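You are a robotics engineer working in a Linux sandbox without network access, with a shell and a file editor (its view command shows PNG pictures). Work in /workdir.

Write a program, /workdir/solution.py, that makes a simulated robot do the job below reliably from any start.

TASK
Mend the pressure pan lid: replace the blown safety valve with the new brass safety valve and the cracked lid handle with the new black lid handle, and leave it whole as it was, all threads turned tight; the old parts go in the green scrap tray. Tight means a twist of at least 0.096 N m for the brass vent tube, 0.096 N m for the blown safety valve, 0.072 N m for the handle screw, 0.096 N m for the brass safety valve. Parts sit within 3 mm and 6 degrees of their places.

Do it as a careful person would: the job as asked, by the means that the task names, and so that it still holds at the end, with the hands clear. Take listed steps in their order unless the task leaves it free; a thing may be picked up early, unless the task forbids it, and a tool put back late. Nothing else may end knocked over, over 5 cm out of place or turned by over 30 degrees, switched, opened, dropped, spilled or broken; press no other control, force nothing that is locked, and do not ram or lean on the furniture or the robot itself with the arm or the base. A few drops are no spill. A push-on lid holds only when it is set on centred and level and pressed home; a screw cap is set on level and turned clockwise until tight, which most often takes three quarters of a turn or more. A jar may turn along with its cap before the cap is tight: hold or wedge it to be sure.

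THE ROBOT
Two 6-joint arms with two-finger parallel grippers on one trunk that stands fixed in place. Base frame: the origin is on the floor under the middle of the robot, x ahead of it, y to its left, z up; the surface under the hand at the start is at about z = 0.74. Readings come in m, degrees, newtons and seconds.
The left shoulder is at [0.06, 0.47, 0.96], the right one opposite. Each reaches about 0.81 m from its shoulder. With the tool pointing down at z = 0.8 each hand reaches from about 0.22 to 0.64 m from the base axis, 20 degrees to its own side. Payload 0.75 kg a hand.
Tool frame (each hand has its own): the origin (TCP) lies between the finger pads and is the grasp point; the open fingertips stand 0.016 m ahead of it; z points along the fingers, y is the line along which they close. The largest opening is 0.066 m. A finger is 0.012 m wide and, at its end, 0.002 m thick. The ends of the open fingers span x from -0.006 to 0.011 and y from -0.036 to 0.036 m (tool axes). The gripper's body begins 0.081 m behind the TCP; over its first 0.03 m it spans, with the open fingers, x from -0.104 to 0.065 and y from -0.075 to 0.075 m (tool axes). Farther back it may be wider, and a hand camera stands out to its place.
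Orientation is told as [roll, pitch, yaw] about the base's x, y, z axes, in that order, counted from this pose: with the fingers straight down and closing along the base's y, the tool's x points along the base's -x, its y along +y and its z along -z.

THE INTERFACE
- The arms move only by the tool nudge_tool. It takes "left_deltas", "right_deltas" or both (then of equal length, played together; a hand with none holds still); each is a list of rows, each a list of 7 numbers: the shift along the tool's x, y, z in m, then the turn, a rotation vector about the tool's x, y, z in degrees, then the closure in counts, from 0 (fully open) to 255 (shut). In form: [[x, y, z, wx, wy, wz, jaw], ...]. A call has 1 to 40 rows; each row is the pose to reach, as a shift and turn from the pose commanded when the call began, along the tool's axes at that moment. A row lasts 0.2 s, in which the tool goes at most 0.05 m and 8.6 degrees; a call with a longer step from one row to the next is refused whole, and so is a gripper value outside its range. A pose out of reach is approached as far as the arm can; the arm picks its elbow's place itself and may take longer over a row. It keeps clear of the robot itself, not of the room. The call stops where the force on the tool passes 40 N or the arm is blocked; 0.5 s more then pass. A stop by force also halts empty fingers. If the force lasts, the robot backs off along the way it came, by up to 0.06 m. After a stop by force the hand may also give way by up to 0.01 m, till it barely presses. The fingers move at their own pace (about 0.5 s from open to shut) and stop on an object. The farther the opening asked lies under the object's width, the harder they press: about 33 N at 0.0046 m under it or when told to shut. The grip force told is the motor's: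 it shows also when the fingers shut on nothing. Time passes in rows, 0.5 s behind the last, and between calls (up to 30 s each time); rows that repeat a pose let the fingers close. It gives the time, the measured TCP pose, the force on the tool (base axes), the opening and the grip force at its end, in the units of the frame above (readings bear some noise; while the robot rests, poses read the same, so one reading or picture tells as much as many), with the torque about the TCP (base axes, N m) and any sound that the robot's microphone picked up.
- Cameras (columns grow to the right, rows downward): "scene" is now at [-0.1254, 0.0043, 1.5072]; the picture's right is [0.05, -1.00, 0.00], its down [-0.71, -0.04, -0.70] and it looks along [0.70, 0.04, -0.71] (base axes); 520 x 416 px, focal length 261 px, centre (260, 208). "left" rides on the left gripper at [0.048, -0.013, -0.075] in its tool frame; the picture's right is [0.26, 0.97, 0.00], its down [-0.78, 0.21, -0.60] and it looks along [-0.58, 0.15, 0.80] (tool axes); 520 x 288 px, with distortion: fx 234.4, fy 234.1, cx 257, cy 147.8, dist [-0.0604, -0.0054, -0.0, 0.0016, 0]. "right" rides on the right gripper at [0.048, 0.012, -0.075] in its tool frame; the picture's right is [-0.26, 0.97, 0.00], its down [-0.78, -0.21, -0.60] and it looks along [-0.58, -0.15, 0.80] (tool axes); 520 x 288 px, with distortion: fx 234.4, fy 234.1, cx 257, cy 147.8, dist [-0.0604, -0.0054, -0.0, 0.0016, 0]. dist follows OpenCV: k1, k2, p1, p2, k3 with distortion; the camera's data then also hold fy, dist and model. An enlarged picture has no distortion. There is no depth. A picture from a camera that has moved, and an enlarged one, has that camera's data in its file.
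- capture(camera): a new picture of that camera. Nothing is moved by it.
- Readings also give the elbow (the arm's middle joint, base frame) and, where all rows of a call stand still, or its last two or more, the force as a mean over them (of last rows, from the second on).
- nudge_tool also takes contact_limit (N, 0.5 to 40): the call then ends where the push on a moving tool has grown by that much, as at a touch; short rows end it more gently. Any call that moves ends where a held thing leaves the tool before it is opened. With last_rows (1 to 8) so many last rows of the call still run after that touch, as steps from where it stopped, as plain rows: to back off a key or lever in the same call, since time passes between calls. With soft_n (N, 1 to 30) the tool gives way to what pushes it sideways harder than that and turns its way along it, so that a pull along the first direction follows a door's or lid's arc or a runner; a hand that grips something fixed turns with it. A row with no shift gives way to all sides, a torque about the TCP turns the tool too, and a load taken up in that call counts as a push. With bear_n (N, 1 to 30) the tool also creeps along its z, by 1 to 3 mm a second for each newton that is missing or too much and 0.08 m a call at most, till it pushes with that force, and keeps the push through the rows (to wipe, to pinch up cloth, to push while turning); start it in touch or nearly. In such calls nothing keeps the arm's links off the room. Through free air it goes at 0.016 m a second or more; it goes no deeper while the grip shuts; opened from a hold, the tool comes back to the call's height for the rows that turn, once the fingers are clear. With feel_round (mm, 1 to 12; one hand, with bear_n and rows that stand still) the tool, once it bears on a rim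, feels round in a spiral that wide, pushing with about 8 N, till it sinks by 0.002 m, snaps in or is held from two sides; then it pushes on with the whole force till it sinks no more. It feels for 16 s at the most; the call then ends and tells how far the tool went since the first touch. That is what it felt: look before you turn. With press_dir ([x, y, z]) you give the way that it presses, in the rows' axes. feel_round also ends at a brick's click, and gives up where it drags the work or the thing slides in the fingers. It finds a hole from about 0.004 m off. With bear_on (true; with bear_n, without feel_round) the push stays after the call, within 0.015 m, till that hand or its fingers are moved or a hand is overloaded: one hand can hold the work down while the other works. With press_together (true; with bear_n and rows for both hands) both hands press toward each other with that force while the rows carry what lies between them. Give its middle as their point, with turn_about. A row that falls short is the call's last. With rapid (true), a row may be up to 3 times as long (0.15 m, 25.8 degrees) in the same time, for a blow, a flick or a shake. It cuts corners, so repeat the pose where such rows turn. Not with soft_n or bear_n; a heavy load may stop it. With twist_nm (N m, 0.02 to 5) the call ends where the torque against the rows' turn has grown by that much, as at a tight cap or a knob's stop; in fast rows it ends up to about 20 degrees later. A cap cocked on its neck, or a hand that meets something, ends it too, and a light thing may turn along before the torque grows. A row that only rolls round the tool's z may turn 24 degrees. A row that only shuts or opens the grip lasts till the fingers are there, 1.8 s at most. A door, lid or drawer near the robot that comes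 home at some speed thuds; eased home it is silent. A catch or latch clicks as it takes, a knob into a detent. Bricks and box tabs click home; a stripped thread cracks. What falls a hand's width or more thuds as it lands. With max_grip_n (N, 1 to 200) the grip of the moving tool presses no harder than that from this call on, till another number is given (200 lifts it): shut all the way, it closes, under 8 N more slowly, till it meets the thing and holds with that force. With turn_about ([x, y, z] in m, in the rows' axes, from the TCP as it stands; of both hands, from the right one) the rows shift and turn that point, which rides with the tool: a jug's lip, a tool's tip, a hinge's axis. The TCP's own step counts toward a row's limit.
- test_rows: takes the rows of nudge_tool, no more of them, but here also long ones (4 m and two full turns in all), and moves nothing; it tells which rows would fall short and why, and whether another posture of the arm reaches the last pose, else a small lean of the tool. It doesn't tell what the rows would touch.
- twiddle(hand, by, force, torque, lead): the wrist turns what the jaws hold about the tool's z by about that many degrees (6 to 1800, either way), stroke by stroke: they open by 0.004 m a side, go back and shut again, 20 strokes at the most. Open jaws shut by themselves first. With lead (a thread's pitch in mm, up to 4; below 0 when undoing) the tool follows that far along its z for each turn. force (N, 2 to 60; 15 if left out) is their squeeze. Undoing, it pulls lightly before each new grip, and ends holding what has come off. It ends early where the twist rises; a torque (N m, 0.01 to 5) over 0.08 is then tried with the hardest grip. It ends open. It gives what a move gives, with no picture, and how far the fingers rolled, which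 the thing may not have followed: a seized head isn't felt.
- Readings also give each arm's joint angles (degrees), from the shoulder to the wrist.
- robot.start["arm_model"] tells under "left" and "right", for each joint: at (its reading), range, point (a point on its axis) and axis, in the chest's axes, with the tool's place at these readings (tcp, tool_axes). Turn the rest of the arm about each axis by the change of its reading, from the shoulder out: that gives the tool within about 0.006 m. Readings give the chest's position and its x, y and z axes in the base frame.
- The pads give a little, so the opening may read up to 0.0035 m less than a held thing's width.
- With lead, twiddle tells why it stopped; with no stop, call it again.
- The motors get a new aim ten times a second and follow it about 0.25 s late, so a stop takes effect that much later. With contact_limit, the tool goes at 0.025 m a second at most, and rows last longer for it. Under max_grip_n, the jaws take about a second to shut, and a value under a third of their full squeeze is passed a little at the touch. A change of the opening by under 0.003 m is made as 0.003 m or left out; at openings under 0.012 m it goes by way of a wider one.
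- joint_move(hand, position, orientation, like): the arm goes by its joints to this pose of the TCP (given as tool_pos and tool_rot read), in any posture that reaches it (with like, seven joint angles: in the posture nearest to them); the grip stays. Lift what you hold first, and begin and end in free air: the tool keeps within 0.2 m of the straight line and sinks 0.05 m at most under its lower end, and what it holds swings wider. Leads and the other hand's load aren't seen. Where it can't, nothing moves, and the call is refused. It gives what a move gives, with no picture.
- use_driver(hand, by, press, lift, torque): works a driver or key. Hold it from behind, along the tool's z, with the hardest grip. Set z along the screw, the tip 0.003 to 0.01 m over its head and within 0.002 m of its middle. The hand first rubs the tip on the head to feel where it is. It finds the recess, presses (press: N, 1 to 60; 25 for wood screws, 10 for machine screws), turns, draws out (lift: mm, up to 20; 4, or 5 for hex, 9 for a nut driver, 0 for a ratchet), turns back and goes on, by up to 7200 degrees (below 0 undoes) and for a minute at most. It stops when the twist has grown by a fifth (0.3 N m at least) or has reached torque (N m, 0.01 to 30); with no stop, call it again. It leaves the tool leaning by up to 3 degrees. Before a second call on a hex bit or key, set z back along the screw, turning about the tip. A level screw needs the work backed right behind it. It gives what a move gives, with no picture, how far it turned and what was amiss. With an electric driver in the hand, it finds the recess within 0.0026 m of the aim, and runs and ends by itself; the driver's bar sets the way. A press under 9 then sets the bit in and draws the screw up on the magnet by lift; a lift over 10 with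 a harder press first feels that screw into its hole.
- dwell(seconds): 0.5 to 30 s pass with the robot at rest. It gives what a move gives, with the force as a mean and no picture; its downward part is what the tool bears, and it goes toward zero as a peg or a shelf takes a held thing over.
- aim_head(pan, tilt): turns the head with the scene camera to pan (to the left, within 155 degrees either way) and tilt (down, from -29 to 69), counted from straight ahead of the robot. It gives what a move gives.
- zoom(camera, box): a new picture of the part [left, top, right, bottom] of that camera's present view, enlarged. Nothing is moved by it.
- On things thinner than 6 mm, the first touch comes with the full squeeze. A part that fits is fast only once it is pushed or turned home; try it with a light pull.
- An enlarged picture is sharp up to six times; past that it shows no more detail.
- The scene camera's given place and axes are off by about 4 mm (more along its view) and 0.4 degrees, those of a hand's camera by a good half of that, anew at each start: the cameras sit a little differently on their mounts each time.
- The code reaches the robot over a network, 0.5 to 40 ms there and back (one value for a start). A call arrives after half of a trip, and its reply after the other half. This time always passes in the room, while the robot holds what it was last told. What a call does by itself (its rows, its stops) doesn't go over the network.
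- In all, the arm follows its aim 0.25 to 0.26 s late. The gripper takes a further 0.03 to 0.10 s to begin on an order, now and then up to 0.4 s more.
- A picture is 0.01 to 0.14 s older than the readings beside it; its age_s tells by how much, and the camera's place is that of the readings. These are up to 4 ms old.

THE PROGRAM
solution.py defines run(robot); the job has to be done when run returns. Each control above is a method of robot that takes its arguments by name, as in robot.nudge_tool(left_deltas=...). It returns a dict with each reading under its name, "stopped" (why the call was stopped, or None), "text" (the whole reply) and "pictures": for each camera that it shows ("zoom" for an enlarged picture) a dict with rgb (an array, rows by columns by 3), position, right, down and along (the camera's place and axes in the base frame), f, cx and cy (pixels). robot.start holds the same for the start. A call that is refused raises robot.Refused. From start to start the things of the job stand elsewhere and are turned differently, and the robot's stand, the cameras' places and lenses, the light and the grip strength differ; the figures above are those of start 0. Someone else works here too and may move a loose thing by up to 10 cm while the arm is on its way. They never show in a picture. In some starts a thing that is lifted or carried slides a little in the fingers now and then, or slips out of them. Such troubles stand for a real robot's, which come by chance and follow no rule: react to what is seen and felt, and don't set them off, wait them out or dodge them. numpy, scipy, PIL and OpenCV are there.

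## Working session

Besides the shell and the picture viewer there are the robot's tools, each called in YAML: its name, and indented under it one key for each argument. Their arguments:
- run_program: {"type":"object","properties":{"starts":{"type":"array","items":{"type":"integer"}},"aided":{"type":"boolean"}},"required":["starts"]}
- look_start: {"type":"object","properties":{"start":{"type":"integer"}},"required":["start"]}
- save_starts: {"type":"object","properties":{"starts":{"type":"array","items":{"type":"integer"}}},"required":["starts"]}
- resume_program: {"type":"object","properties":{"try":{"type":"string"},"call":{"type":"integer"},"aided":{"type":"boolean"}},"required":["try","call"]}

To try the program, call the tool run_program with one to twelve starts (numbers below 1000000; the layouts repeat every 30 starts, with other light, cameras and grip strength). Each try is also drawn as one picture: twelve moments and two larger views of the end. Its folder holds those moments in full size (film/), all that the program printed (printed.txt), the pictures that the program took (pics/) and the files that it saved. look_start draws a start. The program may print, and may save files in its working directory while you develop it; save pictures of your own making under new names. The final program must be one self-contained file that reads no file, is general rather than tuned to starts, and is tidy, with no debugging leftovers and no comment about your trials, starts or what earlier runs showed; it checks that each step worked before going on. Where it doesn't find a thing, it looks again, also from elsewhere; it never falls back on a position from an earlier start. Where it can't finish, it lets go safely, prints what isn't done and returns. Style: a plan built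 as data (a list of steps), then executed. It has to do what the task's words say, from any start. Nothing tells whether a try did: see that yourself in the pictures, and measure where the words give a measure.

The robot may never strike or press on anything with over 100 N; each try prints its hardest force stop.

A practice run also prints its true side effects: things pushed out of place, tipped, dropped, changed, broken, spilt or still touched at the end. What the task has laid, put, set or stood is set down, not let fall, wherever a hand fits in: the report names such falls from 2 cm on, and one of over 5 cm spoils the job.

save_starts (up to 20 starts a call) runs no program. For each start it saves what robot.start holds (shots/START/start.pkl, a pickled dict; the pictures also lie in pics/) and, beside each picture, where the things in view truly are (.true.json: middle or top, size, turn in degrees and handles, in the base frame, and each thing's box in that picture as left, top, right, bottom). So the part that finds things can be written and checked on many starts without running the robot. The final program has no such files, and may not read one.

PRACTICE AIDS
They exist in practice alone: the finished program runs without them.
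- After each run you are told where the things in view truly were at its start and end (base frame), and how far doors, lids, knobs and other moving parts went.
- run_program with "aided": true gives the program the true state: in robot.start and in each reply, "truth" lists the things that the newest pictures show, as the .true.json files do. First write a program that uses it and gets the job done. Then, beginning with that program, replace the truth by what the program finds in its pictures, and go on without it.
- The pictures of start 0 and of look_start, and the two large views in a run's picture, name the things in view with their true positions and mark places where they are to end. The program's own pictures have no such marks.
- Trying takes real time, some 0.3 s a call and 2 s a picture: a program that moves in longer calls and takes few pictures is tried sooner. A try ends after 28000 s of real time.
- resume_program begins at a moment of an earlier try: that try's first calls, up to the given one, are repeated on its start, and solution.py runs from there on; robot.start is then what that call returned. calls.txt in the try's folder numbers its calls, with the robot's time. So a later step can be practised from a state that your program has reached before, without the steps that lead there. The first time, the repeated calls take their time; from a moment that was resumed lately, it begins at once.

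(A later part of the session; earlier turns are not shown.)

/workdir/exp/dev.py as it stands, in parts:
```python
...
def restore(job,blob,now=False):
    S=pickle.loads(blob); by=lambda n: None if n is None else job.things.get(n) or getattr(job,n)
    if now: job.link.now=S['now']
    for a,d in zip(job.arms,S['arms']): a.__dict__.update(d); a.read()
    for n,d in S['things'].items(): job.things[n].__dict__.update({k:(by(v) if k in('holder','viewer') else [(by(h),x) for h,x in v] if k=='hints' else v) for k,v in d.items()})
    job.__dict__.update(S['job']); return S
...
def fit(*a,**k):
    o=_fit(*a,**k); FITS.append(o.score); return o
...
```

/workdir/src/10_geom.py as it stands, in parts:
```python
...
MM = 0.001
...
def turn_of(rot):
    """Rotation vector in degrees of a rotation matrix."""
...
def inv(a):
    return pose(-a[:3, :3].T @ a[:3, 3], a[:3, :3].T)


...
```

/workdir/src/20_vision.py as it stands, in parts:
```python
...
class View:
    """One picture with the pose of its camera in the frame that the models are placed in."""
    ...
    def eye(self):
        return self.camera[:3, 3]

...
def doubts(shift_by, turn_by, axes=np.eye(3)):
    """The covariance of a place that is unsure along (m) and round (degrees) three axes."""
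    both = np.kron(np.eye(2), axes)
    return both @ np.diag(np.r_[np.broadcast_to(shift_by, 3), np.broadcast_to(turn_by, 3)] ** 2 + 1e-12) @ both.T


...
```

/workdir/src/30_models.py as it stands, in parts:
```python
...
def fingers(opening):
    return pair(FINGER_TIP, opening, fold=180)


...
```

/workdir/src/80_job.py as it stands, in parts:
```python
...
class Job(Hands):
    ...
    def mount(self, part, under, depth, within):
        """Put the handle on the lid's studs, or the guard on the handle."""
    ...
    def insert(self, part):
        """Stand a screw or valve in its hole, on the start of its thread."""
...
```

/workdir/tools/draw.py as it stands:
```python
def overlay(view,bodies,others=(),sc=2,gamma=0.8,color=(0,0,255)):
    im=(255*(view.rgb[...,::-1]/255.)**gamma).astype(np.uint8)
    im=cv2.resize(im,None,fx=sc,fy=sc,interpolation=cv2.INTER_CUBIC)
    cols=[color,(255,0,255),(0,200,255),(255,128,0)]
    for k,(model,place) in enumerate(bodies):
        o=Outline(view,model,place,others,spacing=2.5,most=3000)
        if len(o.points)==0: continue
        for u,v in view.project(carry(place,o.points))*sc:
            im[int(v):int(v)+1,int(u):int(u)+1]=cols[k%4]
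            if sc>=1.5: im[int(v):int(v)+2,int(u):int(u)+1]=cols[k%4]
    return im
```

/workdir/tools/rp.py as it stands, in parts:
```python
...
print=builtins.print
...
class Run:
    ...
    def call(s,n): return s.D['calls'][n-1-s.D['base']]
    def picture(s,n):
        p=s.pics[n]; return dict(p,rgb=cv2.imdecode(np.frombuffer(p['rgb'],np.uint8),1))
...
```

```bash
cd /workdir && cat src/80_job.py src/90_plan.py
```

```text
# ---------------------------------------------------------------- the steps of the job

class Job(Hands):
    """Each step first sees what is left of it to do, so that it can be tried again."""

    home = None

    def survey(self):
        for arm in self.arms:
            if not arm.calibrated:
                arm.calibrate()
        for base in self.bases:
            if base.seat is None:
                self.locate(base)
        self.map_table()
        self.visit(self.left, self.tray)
        if self.things["new valve"] not in self.known():
            self.search(self.things["new valve"])

    def recover(self):
        """After a setback: free the hands of what they don't hold, and find what has gone astray."""
        for arm in self.arms:
            thing = self.held(arm)
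            if thing and arm.grip(0.0) < 0.5 * MM:
                thing.put(None, thing.place)
                thing.lost = True
            elif not thing and arm.height() < TABLE + 0.1:
                arm.bear()
                self.withdraw(arm, max(arm.opening + 6 * MM, 0.014) if arm.jaw == SHUT else None)
        for thing in self.things.values():
            if thing.lost and thing in self.bases:
                self.locate(thing)
            elif thing.lost:
                self.search(thing)

    def pull_in(self):
        """Slide the lid to where the left hand can stand upright over its screws."""
        arm, lid = self.left, self.lid
        self.visit(arm, lid)
        self.home = lid.place if self.home is None else self.home

        def beyond(place):
            return max(arm.distance(carry(place, post.seat[:3, 3])) for post in (OUTER, VENT)) - 0.52

        def cost(place):
            far = self.right.distance(carry(place, (0.175, 0, 0))) - 0.58
            return (gap(place, lid.place)[0] / 0.1 + (gap(place, lid.place)[1] / 30) ** 2
                    + (max(beyond(place), 0) / 0.01) ** 2 + (max(far, 0) / 0.04) ** 2)

        if beyond(lid.place) > 0.018:
            options = [shift(x * MM, y * MM) @ lid.place @ spin(turned)
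                       for x, y, turned in product(range(-160, 21, 10), range(-60, 161, 10), range(-24, 25, 8))]
            self.drag_lid(next(place for place in sorted(options, key=cost) if self.can_slide(place)))
            if beyond(lid.place) > 0.035:
                raise Trouble("the lid is still too far away")

    def put_back(self):
        """Slide the lid to where it stood."""
        distance, angle = gap(self.lid.place, self.home)
        if (distance > 0.015 or angle > 8) and self.can_slide(self.home):
            self.drag_lid(self.home)

    def store(self, part, side, tray):
        """Set a part down in a tray."""
        arm, tray = getattr(self, side), self.things[tray]
        if part.holder is not tray:
            self.undo(part)
            self.bring(part, arm, Spot(tray, self.free_seats(part, tray, part.kind.rests[0], [arm])))

    def shelve(self, part):
        """Stand a screw in the rack."""
        if part.holder is not self.tray or part.seat[2, 2] < 0.95:
            self.undo(part)
            self.bring(part, self.left, self.rack(part))

    def misfit(self, part, seat):
        """How far the screw holes of the handle or the guard lie from where they are at a seat on the lid."""
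        holes = [INNER.seat[:3, 3], OUTER.seat[:3, 3]]
        off = carry(part.seat, holes) - carry(seat, holes)
        return np.linalg.norm(off[:, :2], axis=1).max() if part.holder is self.lid and off[:, 2].max() < 2.6 * MM else np.inf

    def mount(self, part, under, depth, within):
        """Put the handle on the lid's studs, or the guard on the handle."""
        def seat():
            return self.things[under].seat if under else np.eye(4)

        if self.misfit(part, seat()) > within * MM:
            self.bring(part, self.left, Spot(self.lid, [seat()], depth * MM))
        if self.misfit(part, seat()) < 4 * MM:
            middle = carry(part.seat, part.kind.foot)
            part.seat = flat(*middle[:2], part.kind.foot[2], yaw_of(part.seat)) @ pose(-part.kind.foot) if under else seat()
            self.lid.stray = NUDGED
            self.examine(self.left, self.lid, part.focus)
            self.examine(self.left, part, slacks=LYING_FLAT)
        if self.misfit(part, seat()) > within * MM:
            raise Trouble(f"the {part.name} does not sit in its place")

    def stands(self, part):
        """Whether a screw or valve is in its hole."""
        if not part.post or part.holder is not self.lid:
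            return False
        length = part.kind.thread.length
        return (np.linalg.norm((part.seat - part.post.seat)[:2, 3]) < 3 * MM and part.seat[2, 2] > 0.97
                and part.rise < length + min(0.6 * (-part.kind.foot[2] - length), 3.5 * MM))

    def insert(self, part):
        """Stand a screw or valve in its hole, on the start of its thread."""
        if not self.stands(part):
            covers = [self.things[name] for name in ("guard", "new handle") if part.kind is SCREWS]
            hole = np.mean([carry(seat, part.post.seat[:3, 3]) for seat in [cover.seat for cover in covers] or [np.eye(4)]], 0)
            seat = shift(*hole[:2], part.post.seat[2, 3] + part.kind.thread.length)
            self.bring(part, self.left, Spot(self.lid, [seat @ spin(heading) for heading in range(0, 360, 30)],
                                             -part.kind.foot[2] - part.kind.thread.length))
        if not self.stands(part):
            raise Trouble(f"the {part.name} does not stand in its hole")

    # ------------------------------------------------------------ turning

    def engage(self, part, sign):
        """Have the open fingers round a screw or valve. Gives the roll at which to grip it for a stroke.
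        A screw's head is so flat that the fingertips have to rest on the guard while it is near its seat."""
        arm, post, thread = self.left, part.post, part.kind.thread
        slacks = [((0.6 * MM, 0.6 * MM, 1.5 * MM), (2, 2, 13 if thread.period else 0.1))]
        wide = thread.opening + 7 * MM

        def hover():
            return np.clip(0.6 * (part.rise - (1.6 if sign > 0 else 0.7) * MM), 0, 2 * MM)

        def tool():
            return self.lid.place @ pose((part.seat - post.seat)[:3, 3] * (1, 1, 0) + hover() * UP) @ post.tool

        if gap(arm.place, tool())[0] > 8 * MM:
            self.approach(arm, part, tool, wide, slacks)
        for attempt in range(7):
            resting = not thread.period and hover() < 0.3 * MM
            if resting:
                arm.sink(carry(tool(), TIP)[2] - 1.2 * MM)
                arm.bear(post.rest)
            self.examine(arm, part, slacks=slacks)
            miss = arm.miss(tool(), TIP)
            aside, high = np.linalg.norm(miss[:2]), abs(miss[2]) > thread.leeway + 0.3 * MM
            if aside < thread.leeway * (1 + 0.15 * attempt) and not high and abs(miss[5]) < 3:
                break
            if aside > 3 * MM or high and resting:
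                arm.grip(wide)
                arm.plumb(carry(tool(), TIP)[2] + 4 * MM)
                arm.settle(shift(0, 0, 3 * MM) @ tool())
                self.descend(arm, tool())
            elif high:
                arm.plumb(carry(tool(), TIP)[2])
            arm.line_up(tool(), within=0.5 * thread.leeway)
        else:
            raise Trouble(f"the fingers do not get round the {part.name}")
        arm.set_jaw(thread.opening)
        if thread.period:
            start = -0.4 * sign * post.half
            return start + wrap(yaw_of(arm.place) - yaw_of(part.place) - start, thread.period)
        return -sign * post.half

    def wind(self, part, degrees):
        """Note that a part has been turned clockwise by so much."""
        thread = part.kind.thread
        rise = np.clip(part.rise - degrees / 360 * thread.pitch, 0, thread.length)
        part.seat = shift(0, 0, rise) @ part.post.seat @ spin(yaw_of(part.seat) - degrees)
        part.wound += degrees
        self.lid.stray = NUDGED

    def grips_it(self, part):
        return -2.6 * MM < self.left.opening - part.kind.thread.width < 3 * MM

    def let_go(self, part):
        """Open the fingers and roll back to the middle of the stroke."""
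        self.left.grip(part.kind.thread.opening)
        self.left.roll(wrap(yaw_of(self.left.place) - yaw_of(self.lid.place @ part.post.tool)))

    def spin_to(self, part, sign, goal):
        """Turn a part that runs easily till `wound` has come to a goal. The part's height keeps that count honest."""
        arm, half, thread = self.left, part.post.half, part.kind.thread
        for _ in range(int(abs(goal - part.wound) / (10 * half)) + 4):
            if sign * (goal - part.wound) <= 0:
                return
            start = self.engage(part, sign)
            seen = 360 * (thread.length + 0.3 * MM - part.rise + sign * 0.6 * MM) / thread.pitch
            if sign > 0 or seen > 0:
                part.wound = sign * min(sign * part.wound, sign * seen)
            rolled = 0.0
            for _ in range(2):
                count = int(np.clip(np.ceil(sign * (goal - part.wound) / (2 * half)), 1, 4 if thread.period else 5))
                starts = [start] + [-sign * half] * (count - 1)
                sound = not arm.strokes([angle - rolled for angle in starts], sign * half - rolled) and self.grips_it(part)
                if sound or sign > 0:
                    self.wind(part, sum(sign * half - angle for angle in starts))
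                if not sound or sign * (goal - part.wound) <= 0:
                    break
                start, rolled = -sign * half, sign * half
            self.let_go(part)
        raise Trouble(f"the {part.name} does not turn as it should")

    def wrench(self, part, sign, **options):
        """One slow stroke with the lid pressed down. Tells whether it was stopped, and how far the lid came along."""
        arm, post, start = self.left, part.post, self.engage(part, sign)
        heading, touching = yaw_of(self.lid.place), arm.touching
        arm.roll(start)
        arm.grip(0.0)
        if not self.grips_it(part):
            self.let_go(part)
            return False, 0.0
        arm.bear(part.kind.thread.press)
        before = yaw_of(arm.place)
        stopped = arm.roll(sign * post.half - start, pace=5.0, **options)
        self.wind(part, wrap(before - yaw_of(arm.place)))
        arm.bear(post.rest if touching else 0)
        self.let_go(part)
        self.lid.stray = (2 * MM, 0.5 * post.half)
        self.examine(arm, self.lid, part.focus)
        along = wrap(heading - yaw_of(self.lid.place))
        self.wind(part, -along)
        return bool(stopped), sign * along

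    def undo(self, part):
        """Unscrew a part till it stands loose in its hole."""
        if self.stands(part) and part.wound > -0.1 * part.full - 220:
            for _ in range(6):
                if part.wound > part.full - 50:
                    self.wrench(part, -1)
            self.spin_to(part, -1, -0.1 * part.full - 220)
            self.withdraw(self.left, part.kind.thread.opening)

    def run_down(self, part):
        """Screw a part in till shortly before its seat."""
        self.insert(part)
        self.spin_to(part, 1, part.full - 130)

    def tighten(self, part):
        """Turn a part till it has stopped the wrist, or taken the lid along, twice in a row."""
        firm = 0
        for _ in range(int(500 / part.post.half)):
            stopped, along = self.wrench(part, 1, twist_nm=part.kind.thread.twist)
            firm = firm + 1 if stopped or along > 8 else 0
            if firm == 2:
                part.seat = part.post.seat @ spin(yaw_of(part.seat))
                return self.withdraw(self.left, part.kind.thread.opening)
        raise Trouble(f"the {part.name} does not get tight")


# ---------------------------------------------------------------- the plan

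Step = namedtuple("Step", "text skill part details", defaults=(None, ()))
PLAN = [
    Step("find the things", Job.survey),
    Step("pull the lid within reach", Job.pull_in),
    Step("undo the outer screw", Job.undo, "outer screw"),
    Step("undo the inner screw", Job.undo, "inner screw"),
    Step("stand the inner screw in the rack", Job.shelve, "inner screw"),
    Step("stand the outer screw in the rack", Job.shelve, "outer screw"),
    Step("lay the guard in the repair tray", Job.store, "guard", ("left", "repair tray")),
    Step("lay the cracked handle in the scrap tray", Job.store, "cracked handle", ("right", "scrap tray")),
    Step("undo the blown valve", Job.undo, "blown valve"),
    Step("put the blown valve in the scrap tray", Job.store, "blown valve", ("right", "scrap tray")),
    Step("stand the new valve in its hole", Job.insert, "new valve"),
    Step("screw the new valve in", Job.run_down, "new valve"),
    Step("tighten the new valve", Job.tighten, "new valve"),
    Step("put the new handle on", Job.mount, "new handle", (None, 5.4, 2.5)),
    Step("put the guard on", Job.mount, "guard", ("new handle", 0.0, 1.3)),
    Step("stand the outer screw in its hole", Job.insert, "outer screw"),
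    Step("stand the inner screw in its hole", Job.insert, "inner screw"),
    Step("screw the inner screw in", Job.run_down, "inner screw"),
    Step("tighten the inner screw", Job.tighten, "inner screw"),
    Step("screw the outer screw in", Job.run_down, "outer screw"),
    Step("tighten the outer screw", Job.tighten, "outer screw"),
    Step("slide the lid back", Job.put_back),
]
TRIES = 6


def execute(job, plan):
    """Work through the steps, each with several tries. Gives those that are left."""
    left, setbacks, shaken = list(plan), Counter(), False
    while left and setbacks[left[0].text] < TRIES:
        step = left[0]
        try:
            if shaken:
                job.recover()
            step.skill(job, *([job.things[step.part]] if step.part else []), *step.details)
            left, shaken = left[1:], False
        except (Trouble, job.link.robot.Refused) as trouble:
            print(f"Setback in '{step.text}': {trouble}")
            setbacks[step.text] += 1
            shaken = True
    return left


def run(robot):
    job = Job(robot)
    left = execute(job, PLAN)
    for arm in job.arms:
        job.park(arm)
    print("Not done: " + "; ".join(step.text for step in left) if left else "The lid is mended.")
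```

```bash
cd /workdir && cat exp/dev.py exp/watch.py exp/opt.py mk.sh tools/rp.py tools/mockdev.py; ls runs
```

```text
# ======== dev only
import pickle,time as _time,traceback,base64,builtins
np.set_printoptions(precision=1,suppress=True,linewidth=200)
CALLS=[]; PICS={}; LOOKS=[]; STATES={}; TRUTH={}; BASE=[0]; JOB=[None]; T0=_time.time(); LOG=open('log.txt','w')
def N(): return BASE[0]+len(CALLS)
def P(*a): builtins.print('#%d'%N(),*a,file=LOG); LOG.flush()
def print(*a): builtins.print(*a); P('>>>',*a)
def tw(a,b,about=(0,0,0)): return twist_of(inv(a)@b,np.array(about,float))*[1e3,1e3,1e3,1,1,1]
def note(truth):
    for t in truth or []:
        if 'centre' in t and not(t['name']=='pressure pan lid' and t['centre'][2]>0.84):
            TRUTH.setdefault(t['name'],{})
    for name in {t['name'] for t in truth or [] if 'centre' in t}:
        TRUTH[name]=(N(),[t for t in truth if t['name']==name and 'centre' in t])
TRUE_NAME={'lid':'pressure pan lid','repair tray':'repair tray','scrap tray':'green scrap tray','cracked handle':'cracked lid handle','guard':'steel hand guard','inner screw':'handle screw','outer screw':'handle screw','blown valve':'blown safety valve','new valve':'brass safety valve','new handle':'black lid handle','screwdriver':'cross screwdriver'}
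def true_of(thing):
    n,ts=TRUTH.get(TRUE_NAME[thing.name]) or (0,[])
    if not ts or N()-n>4: return ''
    pts=carry(thing.place,np.vstack([p.points for p in thing.kind.model])); mid=(pts.min(0)+pts.max(0))/2
    t=min(ts,key=lambda t:np.linalg.norm(np.array(t['centre'])-mid))
    return 'TRUE %s y%d t%d'%(' '.join('%d'%round(x*1e3) for x in t['centre']),t['yaw'],t['tilt'])
_call=Link.call
def _spy(s,control,**k):
    try: r=_call(s,control,**k)
    except s.robot.Refused as e: P('REFUSED',control,e); raise
    CALLS.append(dict(control=control,args=k,reply={a:v for a,v in r.items() if a not in('pictures','text')}))
    note(r.get('truth'))
    if r.get('stopped'): P('STOPPED',r['stopped'])
    extra=[l for l in r.get('text','').split('\n') if any(w in l for w in('sound','heard','microph'))]
    if extra: P('SOUND',extra)
    for c,p in r.get('pictures',{}).items():
        if control in('capture','zoom'):
            p['id']=N(); PICS[N()]=dict(p,rgb=cv2.imencode('.jpg',np.asarray(p['rgb']),[cv2.IMWRITE_JPEG_QUALITY,96,cv2.IMWRITE_JPEG_SAMPLING_FACTOR,cv2.IMWRITE_JPEG_SAMPLING_FACTOR_444])[1].tobytes(),cam=k['camera'])
    return r
Link.call=_spy
_vi=View.__init__
def _v(s,picture,camera=None): _vi(s,picture,camera); s.id=picture.get('id')
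View.__init__=_v
def ref(x): return None if x is None else getattr(x,'side',None) or x.name
ARMF=('offsets','doubt','learnt_at','mount','jaw','aim','touching','calibrated')
def state(job):
    return pickle.dumps(dict(call=N(),now={k:v for k,v in job.link.now.items() if k not in('pictures','text','truth','arm_model')},
        arms=[{n:getattr(a,n) for n in ARMF} for a in job.arms],
        things={n:{k:(ref(v) if k in('holder','viewer') else [(ref(h),x) for h,x in v] if k=='hints' else v) for k,v in t.__dict__.items() if k not in('kind','post')} for n,t in job.things.items()},
        job={k:v for k,v in job.__dict__.items() if isinstance(v,(np.ndarray,float,int,str,tuple)) and k not in('arms','bases')}))
def restore(job,blob,now=False):
    S=pickle.loads(blob); by=lambda n: None if n is None else job.things.get(n) or getattr(job,n)
    if now: job.link.now=S['now']
    for a,d in zip(job.arms,S['arms']): a.__dict__.update(d); a.read()
    for n,d in S['things'].items(): job.things[n].__dict__.update({k:(by(v) if k in('holder','viewer') else [(by(h),x) for h,x in v] if k=='hints' else v) for k,v in d.items()})
    job.__dict__.update(S['job']); return S
def begin_of(robot):
    st={k:v for k,v in robot.start.items() if k not in('pictures','text')}
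    st['pictures']={c:dict(p,rgb=np.zeros_like(np.asarray(p['rgb']))[...,:1].astype(bool).astype(np.uint8)) for c,p in robot.start['pictures'].items()}
    for p in st['pictures'].values(): p['shape']=p.pop('rgb').shape[:2]
    return st
def with_pictures(st):
    return dict(st,pictures={c:dict(p,rgb=np.zeros((*p['shape'],3),np.uint8)) for c,p in st['pictures'].items()})
BEGIN={}
def dump():
    pickle.dump(dict(calls=CALLS,base=BASE[0],looks=LOOKS,states=STATES,begin=BEGIN),open('calls.pkl','wb')); pickle.dump(PICS,open('pics.pkl','wb'))
LAST=[None]
_fa=find_any
def find_any(*a):
    out=_fa(*a); LAST[0]=(out[0].score,out[0].count,out[1]); return out
_sight=Bench.sight
def _s(s,arm,views,base,point,without=None):
    LOOKS.append(dict(n=N(),f='sight',state=state(s),arm=arm.side,views=[(v.id,v.camera) for v in views],thing=base.name,point=point,without=ref(without)))
    old=inv(arm.place)@base.place; about=carry(inv(base.place),point); t=_time.time()
    ok=_sight(s,arm,views,base,point,without); LOOKS[-1].update(after=state(s),score=LAST[0][0])
    P('  sight',arm.side[0],base.name,'%.2f n%d w%d'%LAST[0],tw(old,inv(arm.place)@base.place,about),'offs',arm.offsets,'at %d %d y%.1f'%(*(base.place[:2,3]*1e3).round(),yaw_of(base.place)),true_of(base),'%.1fs'%(_time.time()-t)); return ok
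Bench.sight=_s
_refit=Bench.refit
def _r(s,arm,views,thing,slacks):
    LOOKS.append(dict(n=N(),f='refit',state=state(s),arm=arm.side,views=[(v.id,v.camera) for v in views],thing=thing.name,slacks=slacks))
    old=thing.place; ok=_refit(s,arm,views,thing,slacks); LOOKS[-1].update(after=state(s),score=LAST[0][0])
    fr=arm.place if thing.holder is arm else thing.holder.place if thing.holder else np.eye(4)
    P('  refit',arm.side[0],thing.name,'%.2f n%d w%d'%LAST[0],'moved',twist_of(inv(fr)@thing.place@inv(old)@fr,carry(inv(fr)@old,thing.kind.focus))*[1e3,1e3,1e3,1,1,1],'on',ref(thing.holder),thing.seat[:3,3]*1e3,'y%d t%d'%(yaw_of(thing.seat),angle_between(thing.place[:3,2],UP)),true_of(thing)); return ok
Bench.refit=_r
def logged(cls,name,fmt):
    f=getattr(cls,name)
    def g(s,*a,**k):
        n=N(); out=f(s,*a,**k); P(*fmt(s,out,N()-n,*a,**k)); return out
    setattr(cls,name,g)
logged(Arm,'settle',lambda s,o,n,goal,point=TIP,**k:('    settle',n,s.miss(goal,point)*[1e3,1e3,1e3,1,1,1]))
logged(Arm,'line_up',lambda s,o,n,goal,point=TIP,**k:('    line_up',n,s.miss(goal,point)*[1e3,1e3,1e3,1,1,1]))
logged(Arm,'plumb',lambda s,o,n,level,point=TIP:('    plumb off %.1f'%((s.height(point)-level)*1e3),'F',s.force))
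logged(Arm,'sink',lambda s,o,n,level,point=TIP,**k:('    sink',n,'left %.1f'%(o*1e3),'xyz',carry(s.place,point)*1e3,'F',s.force))
logged(Arm,'grip',lambda s,o,n,opening:('    grip',s.side[0],opening,'%.1f'%(o*1e3),s.link.now[s.side+'_grip_force']))
logged(Arm,'bear',lambda s,o,n,newtons=0:('    bear',newtons,'xyz',carry(s.place,TIP)*1e3,'F',s.force))
logged(Arm,'roll',lambda s,o,n,degrees,pace=23.5,**k:('    roll %.1f'%degrees,k,'q %.1f'%s.joints[5],'T %.3f'%s.torque,'op %.1f'%(s.opening*1e3)))
logged(Arm,'strokes',lambda s,o,n,starts,end:('    strokes',len(starts),'%.0f'%starts[0],end,'xyz',carry(s.place,TIP)*1e3,'F',s.force,'op %.1f T %.2f'%(s.opening*1e3,s.torque),'real',round(_time.time()-T0)))
logged(Arm,'calibrate',lambda s,o,n:('calibrated',s.side,s.mount[:3,3]*1e3))
logged(Bench,'travel',lambda s,o,n,arm,goal,opening=None:('   travel',arm.side[0],n,'to',carry(goal,TIP)*1e3,'miss',arm.miss(goal,TIP)*[1e3,1e3,1e3,1,1,1]))
logged(Job,'wrench',lambda s,o,n,part,sign,**k:('  wrench',o[0],'along %.1f'%o[1],'wound %d'%part.wound))
logged(Job,'lid_follows',lambda s,o,n,*a:('  follows',o,[round(x,2) for x in FITS[-2:]]))
logged(Job,'engage',lambda s,o,n,part,sign:('  engage',n,'rise %.1f wound %d'%(part.rise*1e3,part.wound),'tip',carry(inv(s.lid.place)@s.left.place,TIP)*1e3-part.seat[:3,3]*[1e3,1e3,0]))
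FITS=[]; _fit=fit
def fit(*a,**k):
    o=_fit(*a,**k); FITS.append(o.score); return o
def lean(T): return round(angle_between(T[:3,2],-UP))
_seize=Hands.seize
def _sz(s,arm,thing,c):
    T=thing.place@c.grip.tool; P(' TAKE',arm.side,thing.name,'cost %.1f'%c.cost,'lean',lean(T),'open',round(c.opening*1e3),'tip',carry(c.grip.tool,TIP)*1e3,'q',arm.posture(T).round()); _seize(s,arm,thing,c)
Hands.seize=_sz
_put=Hands.put
def _pt(s,arm,thing,spot,c):
    T=spot.place(c.seat)@inv(thing.seat); P(' PUT',arm.side,thing.name,ref(spot.holder),c.seat[:3,3]*1e3,round(yaw_of(c.seat)),'cost %.1f'%c.cost,'lean',lean(T),'open',round(c.opening*1e3),'q',arm.posture(T).round()); _put(s,arm,thing,spot,c)
Hands.put=_pt
class Halt(Exception): pass
STOP_AT=[None]; MAX_SETBACKS=[99]; DEADLINE=[1e9]
def traced(i,step):
    def skill(job,*a):
        if i==STOP_AT[0] or _time.time()-T0>DEADLINE[0]: raise Halt()
        STATES.setdefault(i,state(job)); P('STEP',i,step.text,'t',job.link.now['t'],'real',round(_time.time()-T0))
        try: step.skill(job,*a)
        except Trouble:
            STATES['t%d'%N()]=state(job); MAX_SETBACKS[0]-=1; dump()
            if MAX_SETBACKS[0]<0: P(traceback.format_exc(limit=-3)); raise Halt()
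            raise
    return step._replace(skill=skill)
SAVED=None; FIRST=[0]
def run(robot):
    if SAVED: 
        robot.start.update({k:v for k,v in with_pictures(SAVED['begin']).items() if k in('arm_model','chest position','chest axes','pictures')})
    BEGIN.update(SAVED['begin'] if SAVED else begin_of(robot)); note(robot.start.get('truth'))
    job=JOB[0]=Job(robot)
    if SAVED: BASE[0]=restore(job,SAVED['state'])['call']
    try:
        extra(job)
        left=execute(job,[traced(i,s) for i,s in enumerate(PLAN)][FIRST[0]:])
        for arm in job.arms: job.park(arm)
        print('left:',[s.text for s in left][:1],'real',round(_time.time()-T0))
    except Halt: print('halted; real',round(_time.time()-T0))
    except Exception: P(traceback.format_exc()); print('CRASH',traceback.format_exc()[-200:])
    finally: STATES['end']=state(job); dump()
def extra(job): pass

# ---- finder logging and drop tests
_locate=Finder.locate
def _lc(s,b):
    FITS.clear(); _locate(s,b); P('located',b.name,b.seat[:3,3]*1e3,'y%.1f'%yaw_of(b.seat),np.round(np.array(FITS)*100),true_of(b))
Finder.locate=_lc
logged(Finder,'map_table',lambda s,o,n:('edges',(s.edges*1e3).round().tolist()))
logged(Finder,'guesses',lambda s,o,n,view,thing,postures,middle,half:('  guesses',view.id,middle[:2]*1e3,' '.join('%.2f@%d,%d'%(a,*(p[:2]*1e3)) for a,p in sorted(o,key=lambda g:-g[0])[:3])))
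_ident=Finder.identify
def _id(s,t,point):
    LOOKS.append(dict(n=N(),f='identify',state=state(s),thing=t.name,point=point)); FITS.clear(); ok=_ident(s,t,point)
    P(' identify',t.name,point*1e3,ok,np.round(np.array(FITS[-22:])*100),*((carry(t.place,t.kind.middle)*1e3,'t%d'%angle_between(t.place[:3,2],UP),ref(t.holder),true_of(t)) if ok else ())); return ok
Finder.identify=_id
_search=Finder.search
def _se(s,t):
    P('SEARCH',t.name,[ (np.round(np.array(v['centre'])*1e3).tolist(),v['tilt']) for v in TRUTH.get(TRUE_NAME[t.name],(0,[]))[1]]); _search(s,t); P('FOUND',t.name,ref(t.holder))
Finder.search=_se
DROPS={}
def which():
    if 'small whistle weight' not in TRUTH or not DROPS: return None
    c=np.array(TRUTH['small whistle weight'][1][0]['centre'][:2])
    return next((v for k,v in DROPS.items() if np.linalg.norm(c-k)<0.004),None)
DROP=[None]
_put2=Hands.put
def _pd(s,arm,thing,spot,c):
    if DROP[0] and DROP[0][0]==thing.name:
        _,base,at=DROP[0]; DROP[0]=None; where=carry(s.things[base].place,np.array(at)*MM)
        s.travel(arm,pose(where-thing.focus)@arm.place); P('DROP TEST',thing.name); arm.grip(arm.opening+0.02); arm.grip(0.0)
    _put2(s,arm,thing,spot,c)
Hands.put=_pd
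def extra(job): DROP[0]=which()
STOP_AT[0]=None; MAX_SETBACKS[0]=9; DEADLINE[0]=7500
DROPS.update({(0.489, 0.092): ('inner screw', 'lid', (0, 130, 50)), (0.454, 0.114): ('guard', 'repair tray', (40, -20, 60)), (0.426, 0.061): ('new valve', 'lid', (50, 40, 75))})
#!/bin/bash
cat src/*.py exp/dev.py "$@" > solution.py; python3 -c "import ast;ast.parse(open('solution.py').read())"
"""Offline replay. from rp import *; R=Run('024_start5'); R.show(n)"""
import glob,sys,pickle,time,os
os.makedirs('/tmp/rp',exist_ok=True); _cwd=os.getcwd(); os.chdir('/tmp/rp')
for f in sorted(glob.glob('/workdir/src/*.py'))+['/workdir/exp/dev.py','/workdir/tools/draw.py']: exec(compile(open(f).read(),f,'exec'))
os.chdir(_cwd)
print=builtins.print
QUIET=[False]
def P(*a):
    if not QUIET[0]: builtins.print(*a)
class FakeRobot:
    class Refused(Exception): pass
    def __init__(s,start): s.start=start
class Run:
    def __init__(s,name):
        s.D=pickle.load(open(f'/workdir/runs/{name}/calls.pkl','rb')); s.pics=pickle.load(open(f'/workdir/runs/{name}/pics.pkl','rb'))
        s.job=Job(FakeRobot(with_pictures(s.D['begin']))); s.looks=s.D['looks']
    def call(s,n): return s.D['calls'][n-1-s.D['base']]
    def picture(s,n):
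        p=s.pics[n]; return dict(p,rgb=cv2.imdecode(np.frombuffer(p['rgb'],np.uint8),1))
    def look(s,n,f=None,k=0): return [l for l in s.looks if l['n']==n and f in(None,l['f'])][k]
    def at(s,l,after=False):
        restore(s.job,l['after' if after and 'after' in l else 'state'],True); arm=getattr(s.job,l['arm'])
        return arm,[View(s.picture(i),arm.place@arm.mount) for i,_ in l['views']]
    def drawn(s,n,sc=1.5,raw=False,which=None):
        l=[l for l in s.looks if l['n']==n][-1]; arm,views=s.at(l,True); out=[]
        for v in (views if which is None else [views[which]]):
            bodies=[(t.kind.model,t.place) for t in s.job.known()]
            out.append(cv2.resize(v.rgb[...,::-1],None,fx=sc,fy=sc,interpolation=cv2.INTER_CUBIC) if raw else overlay(v,bodies+[(fingers(arm.opening),arm.place)],[arm.in_view()],sc))
        return out
def save(name,ims,cols=2):
    h=max(i.shape[0] for i in ims); w=max(i.shape[1] for i in ims); rows=-(-len(ims)//cols); out=np.zeros((rows*h,cols*w,3),np.uint8)
    for k,i in enumerate(ims): out[k//cols*h:k//cols*h+i.shape[0],k%cols*w:k%cols*w+i.shape[1]]=i
    cv2.imwrite(f'/workdir/view/{name}.png',out)
"""The mock with the dev wrappers on top, through run(), to catch crashes in dev code."""
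import os,sys; os.makedirs('/tmp/md',exist_ok=True); os.chdir('/tmp/md')
src=open('/workdir/tools/mock.py').read().split("_seize=Hands.seize")[0]; exec(src)
class FV: id=0; camera=np.eye(4)
Arm.views=lambda s,point,*spans:[FV()]*len(spans)
_mz=Hands.seize
def seize(s,arm,thing,c): WIDTH[arm.side]=c.grip.width-0.0013; _mz(s,arm,thing,c)
Hands.seize=seize
_me=Job.engage
def eng(s,part,sign): WIDTH['left']=0.017 if part.kind is VALVES else 0.0077; return _me(s,part,sign)
Job.engage=eng
for f in ('dev','watch','opt'): exec(compile(open(f'/workdir/exp/{f}.py').read(),f,'exec'))
LAST[0]=(1,1,0)
_ji=Job.__init__
class Hold(list):
    def __getattr__(s,k): return getattr(s[0],k)
JOB=Hold([None])
n=int(sys.argv[1]); LAY=layout(n); run(Robot(n))
002_start1
003_start0
004_start1
004_start10
004_start11
004_start13
004_start19
004_start2
004_start3
004_start4
004_start5
004_start7
004_start8
004_start9
005_start0
006_start0
007_start0
008_start0
008_start5
009_start5
010_start5
011_start5
012_start0
012_start1
012_start5
013_start5
014_start0
014_start1
014_start5
015_start13
015_start5
016_start0
017_start5
018_start5
019_start5
020_start5
021_start5
022_start5
023_start1
023_start9
024_start0
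024_start1
024_start11
024_start2
024_start5
024_start7
025_start1
026_start1
027_start5
028_start0
028_start1
028_start10
028_start11
028_start16
028_start2
028_start3
028_start4
028_start5
028_start7
028_start8
028_start9
029_start0
029_start1
029_start10
029_start11
029_start16
029_start2
029_start3
029_start4
029_start5
029_start7
029_start8
029_start9
```

```bash
cd /workdir && for s in 0 1 2 3 4 5 7 8 9 10 11 16; do echo "== $s $(grep calibrated runs/029_start$s/log.txt | head -1 | cut -d' ' -f3-)"; awk '/STEP/{st=$3} /  engage/{ if (st==2||st==3||st>=17) {printf "%s|r%s|", st, $5; for(i=9;i<=NF;i++) printf "%s ", $i; printf "\n"} }' runs/029_start$s/log.txt | tr -d '[]' | awk -F'|' '{r=substr($2,2)+0; if (r<1.1) printf "%s:(%s) ", $1, $3}' | sed 's/  */ /g; s/( /(/g; s/ )/)/g' | cut -c1-700; echo; done
```

```text
== 0 left [ 47.  -11.2 -75.8]
2:(0.8 0.3 54.2) 2:(0.6 0.1 54.) 2:(-0.4 -0.1 53.8) 3:(0.7 0.2 51.9) 3:(1.9 0.8 51.8) 3:(0.5 -0.2 51.9) 

== 1 left [ 50.1 -11.7 -78. ]
2:(-0.1 0.2 55.7) 

== 2 left [ 49.1 -14.4 -75.3]
2:(0.1 -0.9 54.8) 2:(0.4 0.7 54.9) 2:(-0.3 0.3 55.) 3:(0.9 0.2 52.6) 3:(1.4 0.9 52.6) 

== 3 left [ 46.8 -13.  -74.9]
2:(0.7 -0.1 53.9) 2:(1.1 -0.5 53.9) 2:(0.7 -0.1 53.9) 3:(0.6 -0.9 51.6) 3:(0.7 -0.7 51.8) 3:(1.1 0.6 51.5) 

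== 4 left [ 48.7 -10.  -73.8]
2:(0.5 -0. 54.3) 2:(-0.3 1. 54.1) 2:(0.1 0.1 54.2) 3:(0.7 0.1 51.9) 3:(0.9 0.8 52.) 3:(0.2 0.3 52.3) 

== 5 left [ 47.  -12.4 -77.9]
2:(-0.4 -1.1 55.) 2:(0.7 -0.6 54.7) 2:(-0.2 -0.5 54.9) 3:(1. 0.2 52.6) 3:(2.1 -0.2 52.6) 3:(2.1 -0.5 52.5) 18:(1.2 -0.5 52.6) 18:(0.5 -1.1 52.6) 18:(0.6 -0.6 52.5) 18:(0.3 0.3 52.4) 18:(1.5 0.5 52.6) 18:(2.2 -0.1 52.4) 18:(0.3 0. 52.9) 18:(1.6 0.1 52.6) 18:(1.7 -0.4 52.7) 18:(1.6 1. 52.5) 18:(1.4 -0.2 52.3) 18:(0.8 1. 52.5) 18:(0.4 -0.1 52.5) 18:(0.2 -0.9 52.5) 18:(0.5 -0.1 52.4) 18:(0.5 0.5 52.5) 18:(1.7 0.2 52.4) 18:(1. 0.6 52.6) 18:(0.9 0.6 52.5) 18:(1.9 0.3 52.7) 18:(2.1 -0.3 52.5) 18:(1.4 -1. 52.4) 18:(1.3 0.7 52.3) 18:(1.9 -0.7 52.5) 18:(1. -0.2 52.5) 18:(1.2 -0.2 52.5) 18:(1.4 -0. 52.6) 18:(1.8 -0.6 52.6) 19:(-0.3 -0.4 54.7) 20:(0.4 0.2 54.8) 20:(0.7 -0.1 54.9) 20:(0.5 -0.1 55.1) 20:(

== 7 left [ 48.6 -12.1 -75.5]
2:(0.7 -0.1 55.4) 2:(1.1 -0.2 55.7) 2:(0.2 1. 55.2) 3:(1.8 0.4 52.9) 3:(1. -1. 53.2) 18:(1.6 -0.3 52.8) 18:(1.7 0.7 53.5) 18:(1.2 0.4 52.9) 18:(1.4 -0.6 53.1) 18:(0.4 0.5 53.1) 18:(1.1 0.1 53.2) 18:(1.5 -0.2 52.8) 18:(1.4 -0.3 52.7) 18:(0.6 0.8 52.7) 18:(1.6 -0.6 53.) 18:(0.7 -0.4 53.) 18:(2.1 0.5 53.1) 18:(0.3 -0.7 53.4) 18:(1.3 -0.3 53.7) 18:(1.4 -0.2 52.8) 18:(0.9 0.6 52.6) 18:(1.1 0.1 52.6) 18:(1.6 0.6 52.8) 18:(1.8 -0.4 52.8) 18:(2. -0.6 52.9) 18:(1.6 -0.5 52.8) 18:(0.9 0.4 52.7) 18:(1.8 -0.8 52.8) 18:(1.8 -0.1 52.7) 18:(1.5 -0.4 52.7) 18:(0.9 0.7 53.1) 18:(1.6 -0.9 52.6) 18:(2. 0.3 52.7) 18:(1.1 0.8 52.7) 18:(1.7 -0.8 52.9) 18:(1.5 0.5 53.1) 18:(1.6 1. 52.8) 18:(0.7 0.2 53.1) 18:(0.8 0

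== 8 left [ 48.3 -13.8 -73.5]
2:(1. 0.8 54.3) 2:(-0.1 0.2 53.5) 2:(-0.3 -0.7 54.7) 2:(0.2 -0.2 54.) 2:(0.4 0.4 53.7) 3:(0.9 -1.1 51.2) 3:(1. 0.9 51.6) 3:(1.1 -0.5 51.8) 

== 9 left [ 50.2 -12.7 -77.8]
2:(-0.1 -0.5 55.7) 2:(0.2 0.2 55.5) 2:(-0.5 -0.3 55.7) 3:(1.5 0. 53.4) 3:(1.5 0.9 53.3) 18:(1.8 0.7 53.5) 18:(1.3 -0.8 53.7) 18:(1.3 0.3 53.6) 

== 10 left [ 44.5 -10.4 -75.1]
2:(0.9 0.6 53.8) 2:(-0.3 -0.7 53.6) 2:(0.3 -0. 53.6) 3:(0.4 0.2 51.5) 3:(2. 0.3 51.5) 3:(1. -1. 51.3) 17:(0.5 -0.2 51.6) 18:(1.3 0.3 52.) 18:(1.3 -0.1 51.2) 18:(0.8 -0.5 51.6) 18:(0.5 -0.2 51.8) 18:(0.8 -0.3 51.3) 18:(1.6 -0.8 52.5) 18:(1. 0.7 51.3) 18:(1. -0.1 51.6) 18:(-0.2 0.7 52.5) 18:(0.9 0.3 52.3) 18:(1.1 0.5 51.6) 18:(1. -0.6 51.2) 18:(1.6 0.2 51.4) 18:(0.4 0.5 51.5) 18:(1.7 0.4 51.3) 18:(1.1 -1. 51.8) 18:(1.2 0.4 52.7) 18:(1.2 -0.1 52.4) 18:(0.3 -0.6 51.5) 18:(1. 0.1 51.6) 18:(1.8 -0.9 51.8) 18:(1.3 0.2 51.1) 18:(0.7 0.1 51.9) 18:(1.7 0.8 52.) 18:(1.5 -0.6 51.1) 18:(1. -0.1 51.2) 18:(0.6 0.7 51.2) 18:(1.6 0.6 51.5) 18:(1.7 0.1 51.6) 18:(0.5 -0.2 51.3) 18:(0.6 0.5 52.2) 18:(1. -0.4 51

== 11 left [ 49.2 -12.2 -76.8]
2:(0.6 0.3 55.3) 2:(0.7 0.2 55.4) 2:(0.7 -0.4 55.6) 3:(1.1 -0. 52.8) 3:(0.8 0. 53.2) 

== 16 left [ 46.8 -13.6 -75.3]
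2:(-0. 0. 54.4) 2:(1.3 0.2 54.4) 2:(0.1 0.9 54.4) 3:(1.1 -0.5 52.3) 3:(0.4 -0.1 52.4) 3:(1.7 0.1 52.5) 
```

```bash
mkdir -p /tmp/w && cd /workdir/tools && cat > /tmp/w/cal.py <<'E'
import sys; sys.path.insert(0,'/workdir/tools')
from rp import *
res={0:51.9,1:53.5,2:52.6,3:51.6,4:52.0,5:52.6,7:53.0,8:51.5,9:53.4,10:51.5,11:53.0,16:52.3}
for s,r in res.items():
    R=Run(f'029_start{s}'); arm=R.job.left; m0=arm.mount.copy()
    ids=[n for n in sorted(R.pics) if R.pics[n]['cam']=='left'][:3]
    groups=[]; ops=[]
    for n in ids:
        k=max(j for j in range(1,n) if 'left_opening' in R.call(j)['reply']); op=R.call(k)['reply']['left_opening']; ops.append(op*1e3)
        v=View(R.picture(n),m0); v.model=fingers(op); groups.append(v)
    about=np.array([0.003,0,0.016])
    restore(R.job,R.D['states'][1]); m1=arm.mount.copy(); pl=m0@inv(m1)
    out=[]
    for dd in (doubts(3*MM,0.25),doubts(30*MM,0.25),doubts(30*MM,1.0)):
        f=fit(groups,None,pl,dd,m0[:3,3],expected=np.eye(4),start=0.6*MM); m=inv(f.place)@m0
        out.append('%.2f d %.1f rot %s'%(f.score,np.linalg.norm(m[:3,3]-about)*1e3,turn_of(m0[:3,:3].T@m[:3,:3])))
    print(s,r,np.round(ops,2),'f %.1f'%arm.lens.focal[0],'nom',m0[:3,3]*1e3,'d0 %.1f'%(np.linalg.norm(m0[:3,3]-about)*1e3),'|',' | '.join(out),'sd',np.sqrt(np.diag(f.doubt))[:3]*1e3)
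E
python3 /tmp/w/cal.py
```

```text
0 51.9 [14.  49.8 49.8] f 234.4 nom [ 48.2 -13.4 -75.9] d0 103.3 | 0.85 d 102.3 rot [-0.  0.  0.] | 0.86 d 102.1 rot [ 0. -0.  0.] | 0.86 d 102.0 rot [ 0.1 -0.1  0.2] sd [1.2 1.6 1.6]
1 53.5 [13.9 49.9 49.9] f 234.4 nom [ 48.7 -12.3 -75.7] d0 103.2 | 0.82 d 105.9 rot [ 0.  0. -0.] | 0.81 d 107.0 rot [ 0. -0. -0.] | 0.81 d 107.1 rot [ 0.2 -0.  -0.2] sd [1.3 1.6 1.7]
2 52.6 [13.8 49.8 49.8] f 234.4 nom [ 48.3 -13.  -75.4] d0 102.9 | 0.87 d 103.2 rot [ 0. -0.  0.] | 0.86 d 103.5 rot [ 0. -0.  0.] | 0.87 d 103.4 rot [ 0.1 -0.1  0.2] sd [1.3 1.5 1.5]
3 51.6 [13.9 49.9 49.9] f 234.4 nom [ 48.4 -12.7 -75.4] d0 102.8 | 0.88 d 101.6 rot [-0. -0. -0.] | 0.89 d 101.5 rot [ 0. -0. -0.] | 0.88 d 101.2 rot [ 0.  -0.1 -0. ] sd [1.2 1.5 1.3]
4 52.0 [14.2 50.2 50.2] f 234.4 nom [ 47.2 -13.3 -75.7] d0 102.6 | 0.94 d 101.2 rot [ 0.  0. -0.] | 0.95 d 100.7 rot [ 0.  0. -0.] | 0.95 d 100.7 rot [ 0.1  0.1 -0. ] sd [1.2 1.6 1.6]
5 52.6 [14.1 50.2 50.2] f 234.4 nom [ 48.4 -12.1 -75.8] d0 103.1 | 0.78 d 104.5 rot [-0. -0. -0.] | 0.77 d 105.3 rot [ 0. -0. -0.] | 0.77 d 105.5 rot [ 0.1 -0.1 -0. ] sd [1.2 1.6 1.5]
7 53.0 [14.4 50.2 50.2] f 234.4 nom [ 48.3 -12.1 -75.8] d0 103.1 | 0.85 d 103.0 rot [ 0. -0. -0.] | 0.85 d 103.0 rot [ 0. -0. -0.] | 0.85 d 103.0 rot [ 0.2 -0.1 -0.1] sd [1.2 1.6 1.6]
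8 51.5 [13.9 49.8 49.8] f 234.4 nom [ 48.1 -13.6 -75.5] d0 103.0 | 0.89 d 101.0 rot [ 0. -0.  0.] | 0.90 d 100.5 rot [ 0. -0.  0.] | 0.90 d 100.5 rot [ 0.1 -0.1  0.1] sd [1.2 1.5 1.5]
9 53.4 [14.7 49.7 49.7] f 234.4 nom [ 47.3 -13.4 -75.6] d0 102.7 | 0.86 d 106.0 rot [ 0.  0. -0.] | 0.85 d 107.8 rot [ 0. -0. -0.] | 0.86 d 107.8 rot [ 0.1 -0.  -0.1] sd [1.3 1.6 1.6]
10 51.5 [14.3 50.2 50.2] f 234.4 nom [ 47.1 -12.8 -75.5] d0 102.3 | 0.89 d 100.4 rot [-0.  0. -0.] | 0.90 d 99.8 rot [ 0. -0. -0.] | 0.90 d 99.7 rot [ 0.1 -0.  -0. ] sd [1.1 1.5 1.3]
11 53.0 [14.7 49.7 49.7] f 234.4 nom [ 47.9 -13.1 -75.5] d0 102.7 | 0.81 d 104.4 rot [0. 0. 0.] | 0.81 d 105.1 rot [ 0. -0.  0.] | 0.81 d 105.1 rot [ 0.2 -0.   0.1] sd [1.3 1.6 1.7]
16 52.3 [14.6 49.7 49.7] f 234.4 nom [ 47.6 -13.2 -75.6] d0 102.7 | 0.89 d 102.1 rot [ 0. -0. -0.] | 0.89 d 101.8 rot [ 0. -0. -0.] | 0.89 d 102.0 rot [ 0.1 -0.  -0. ] sd [1.2 1.5 1.3]
```

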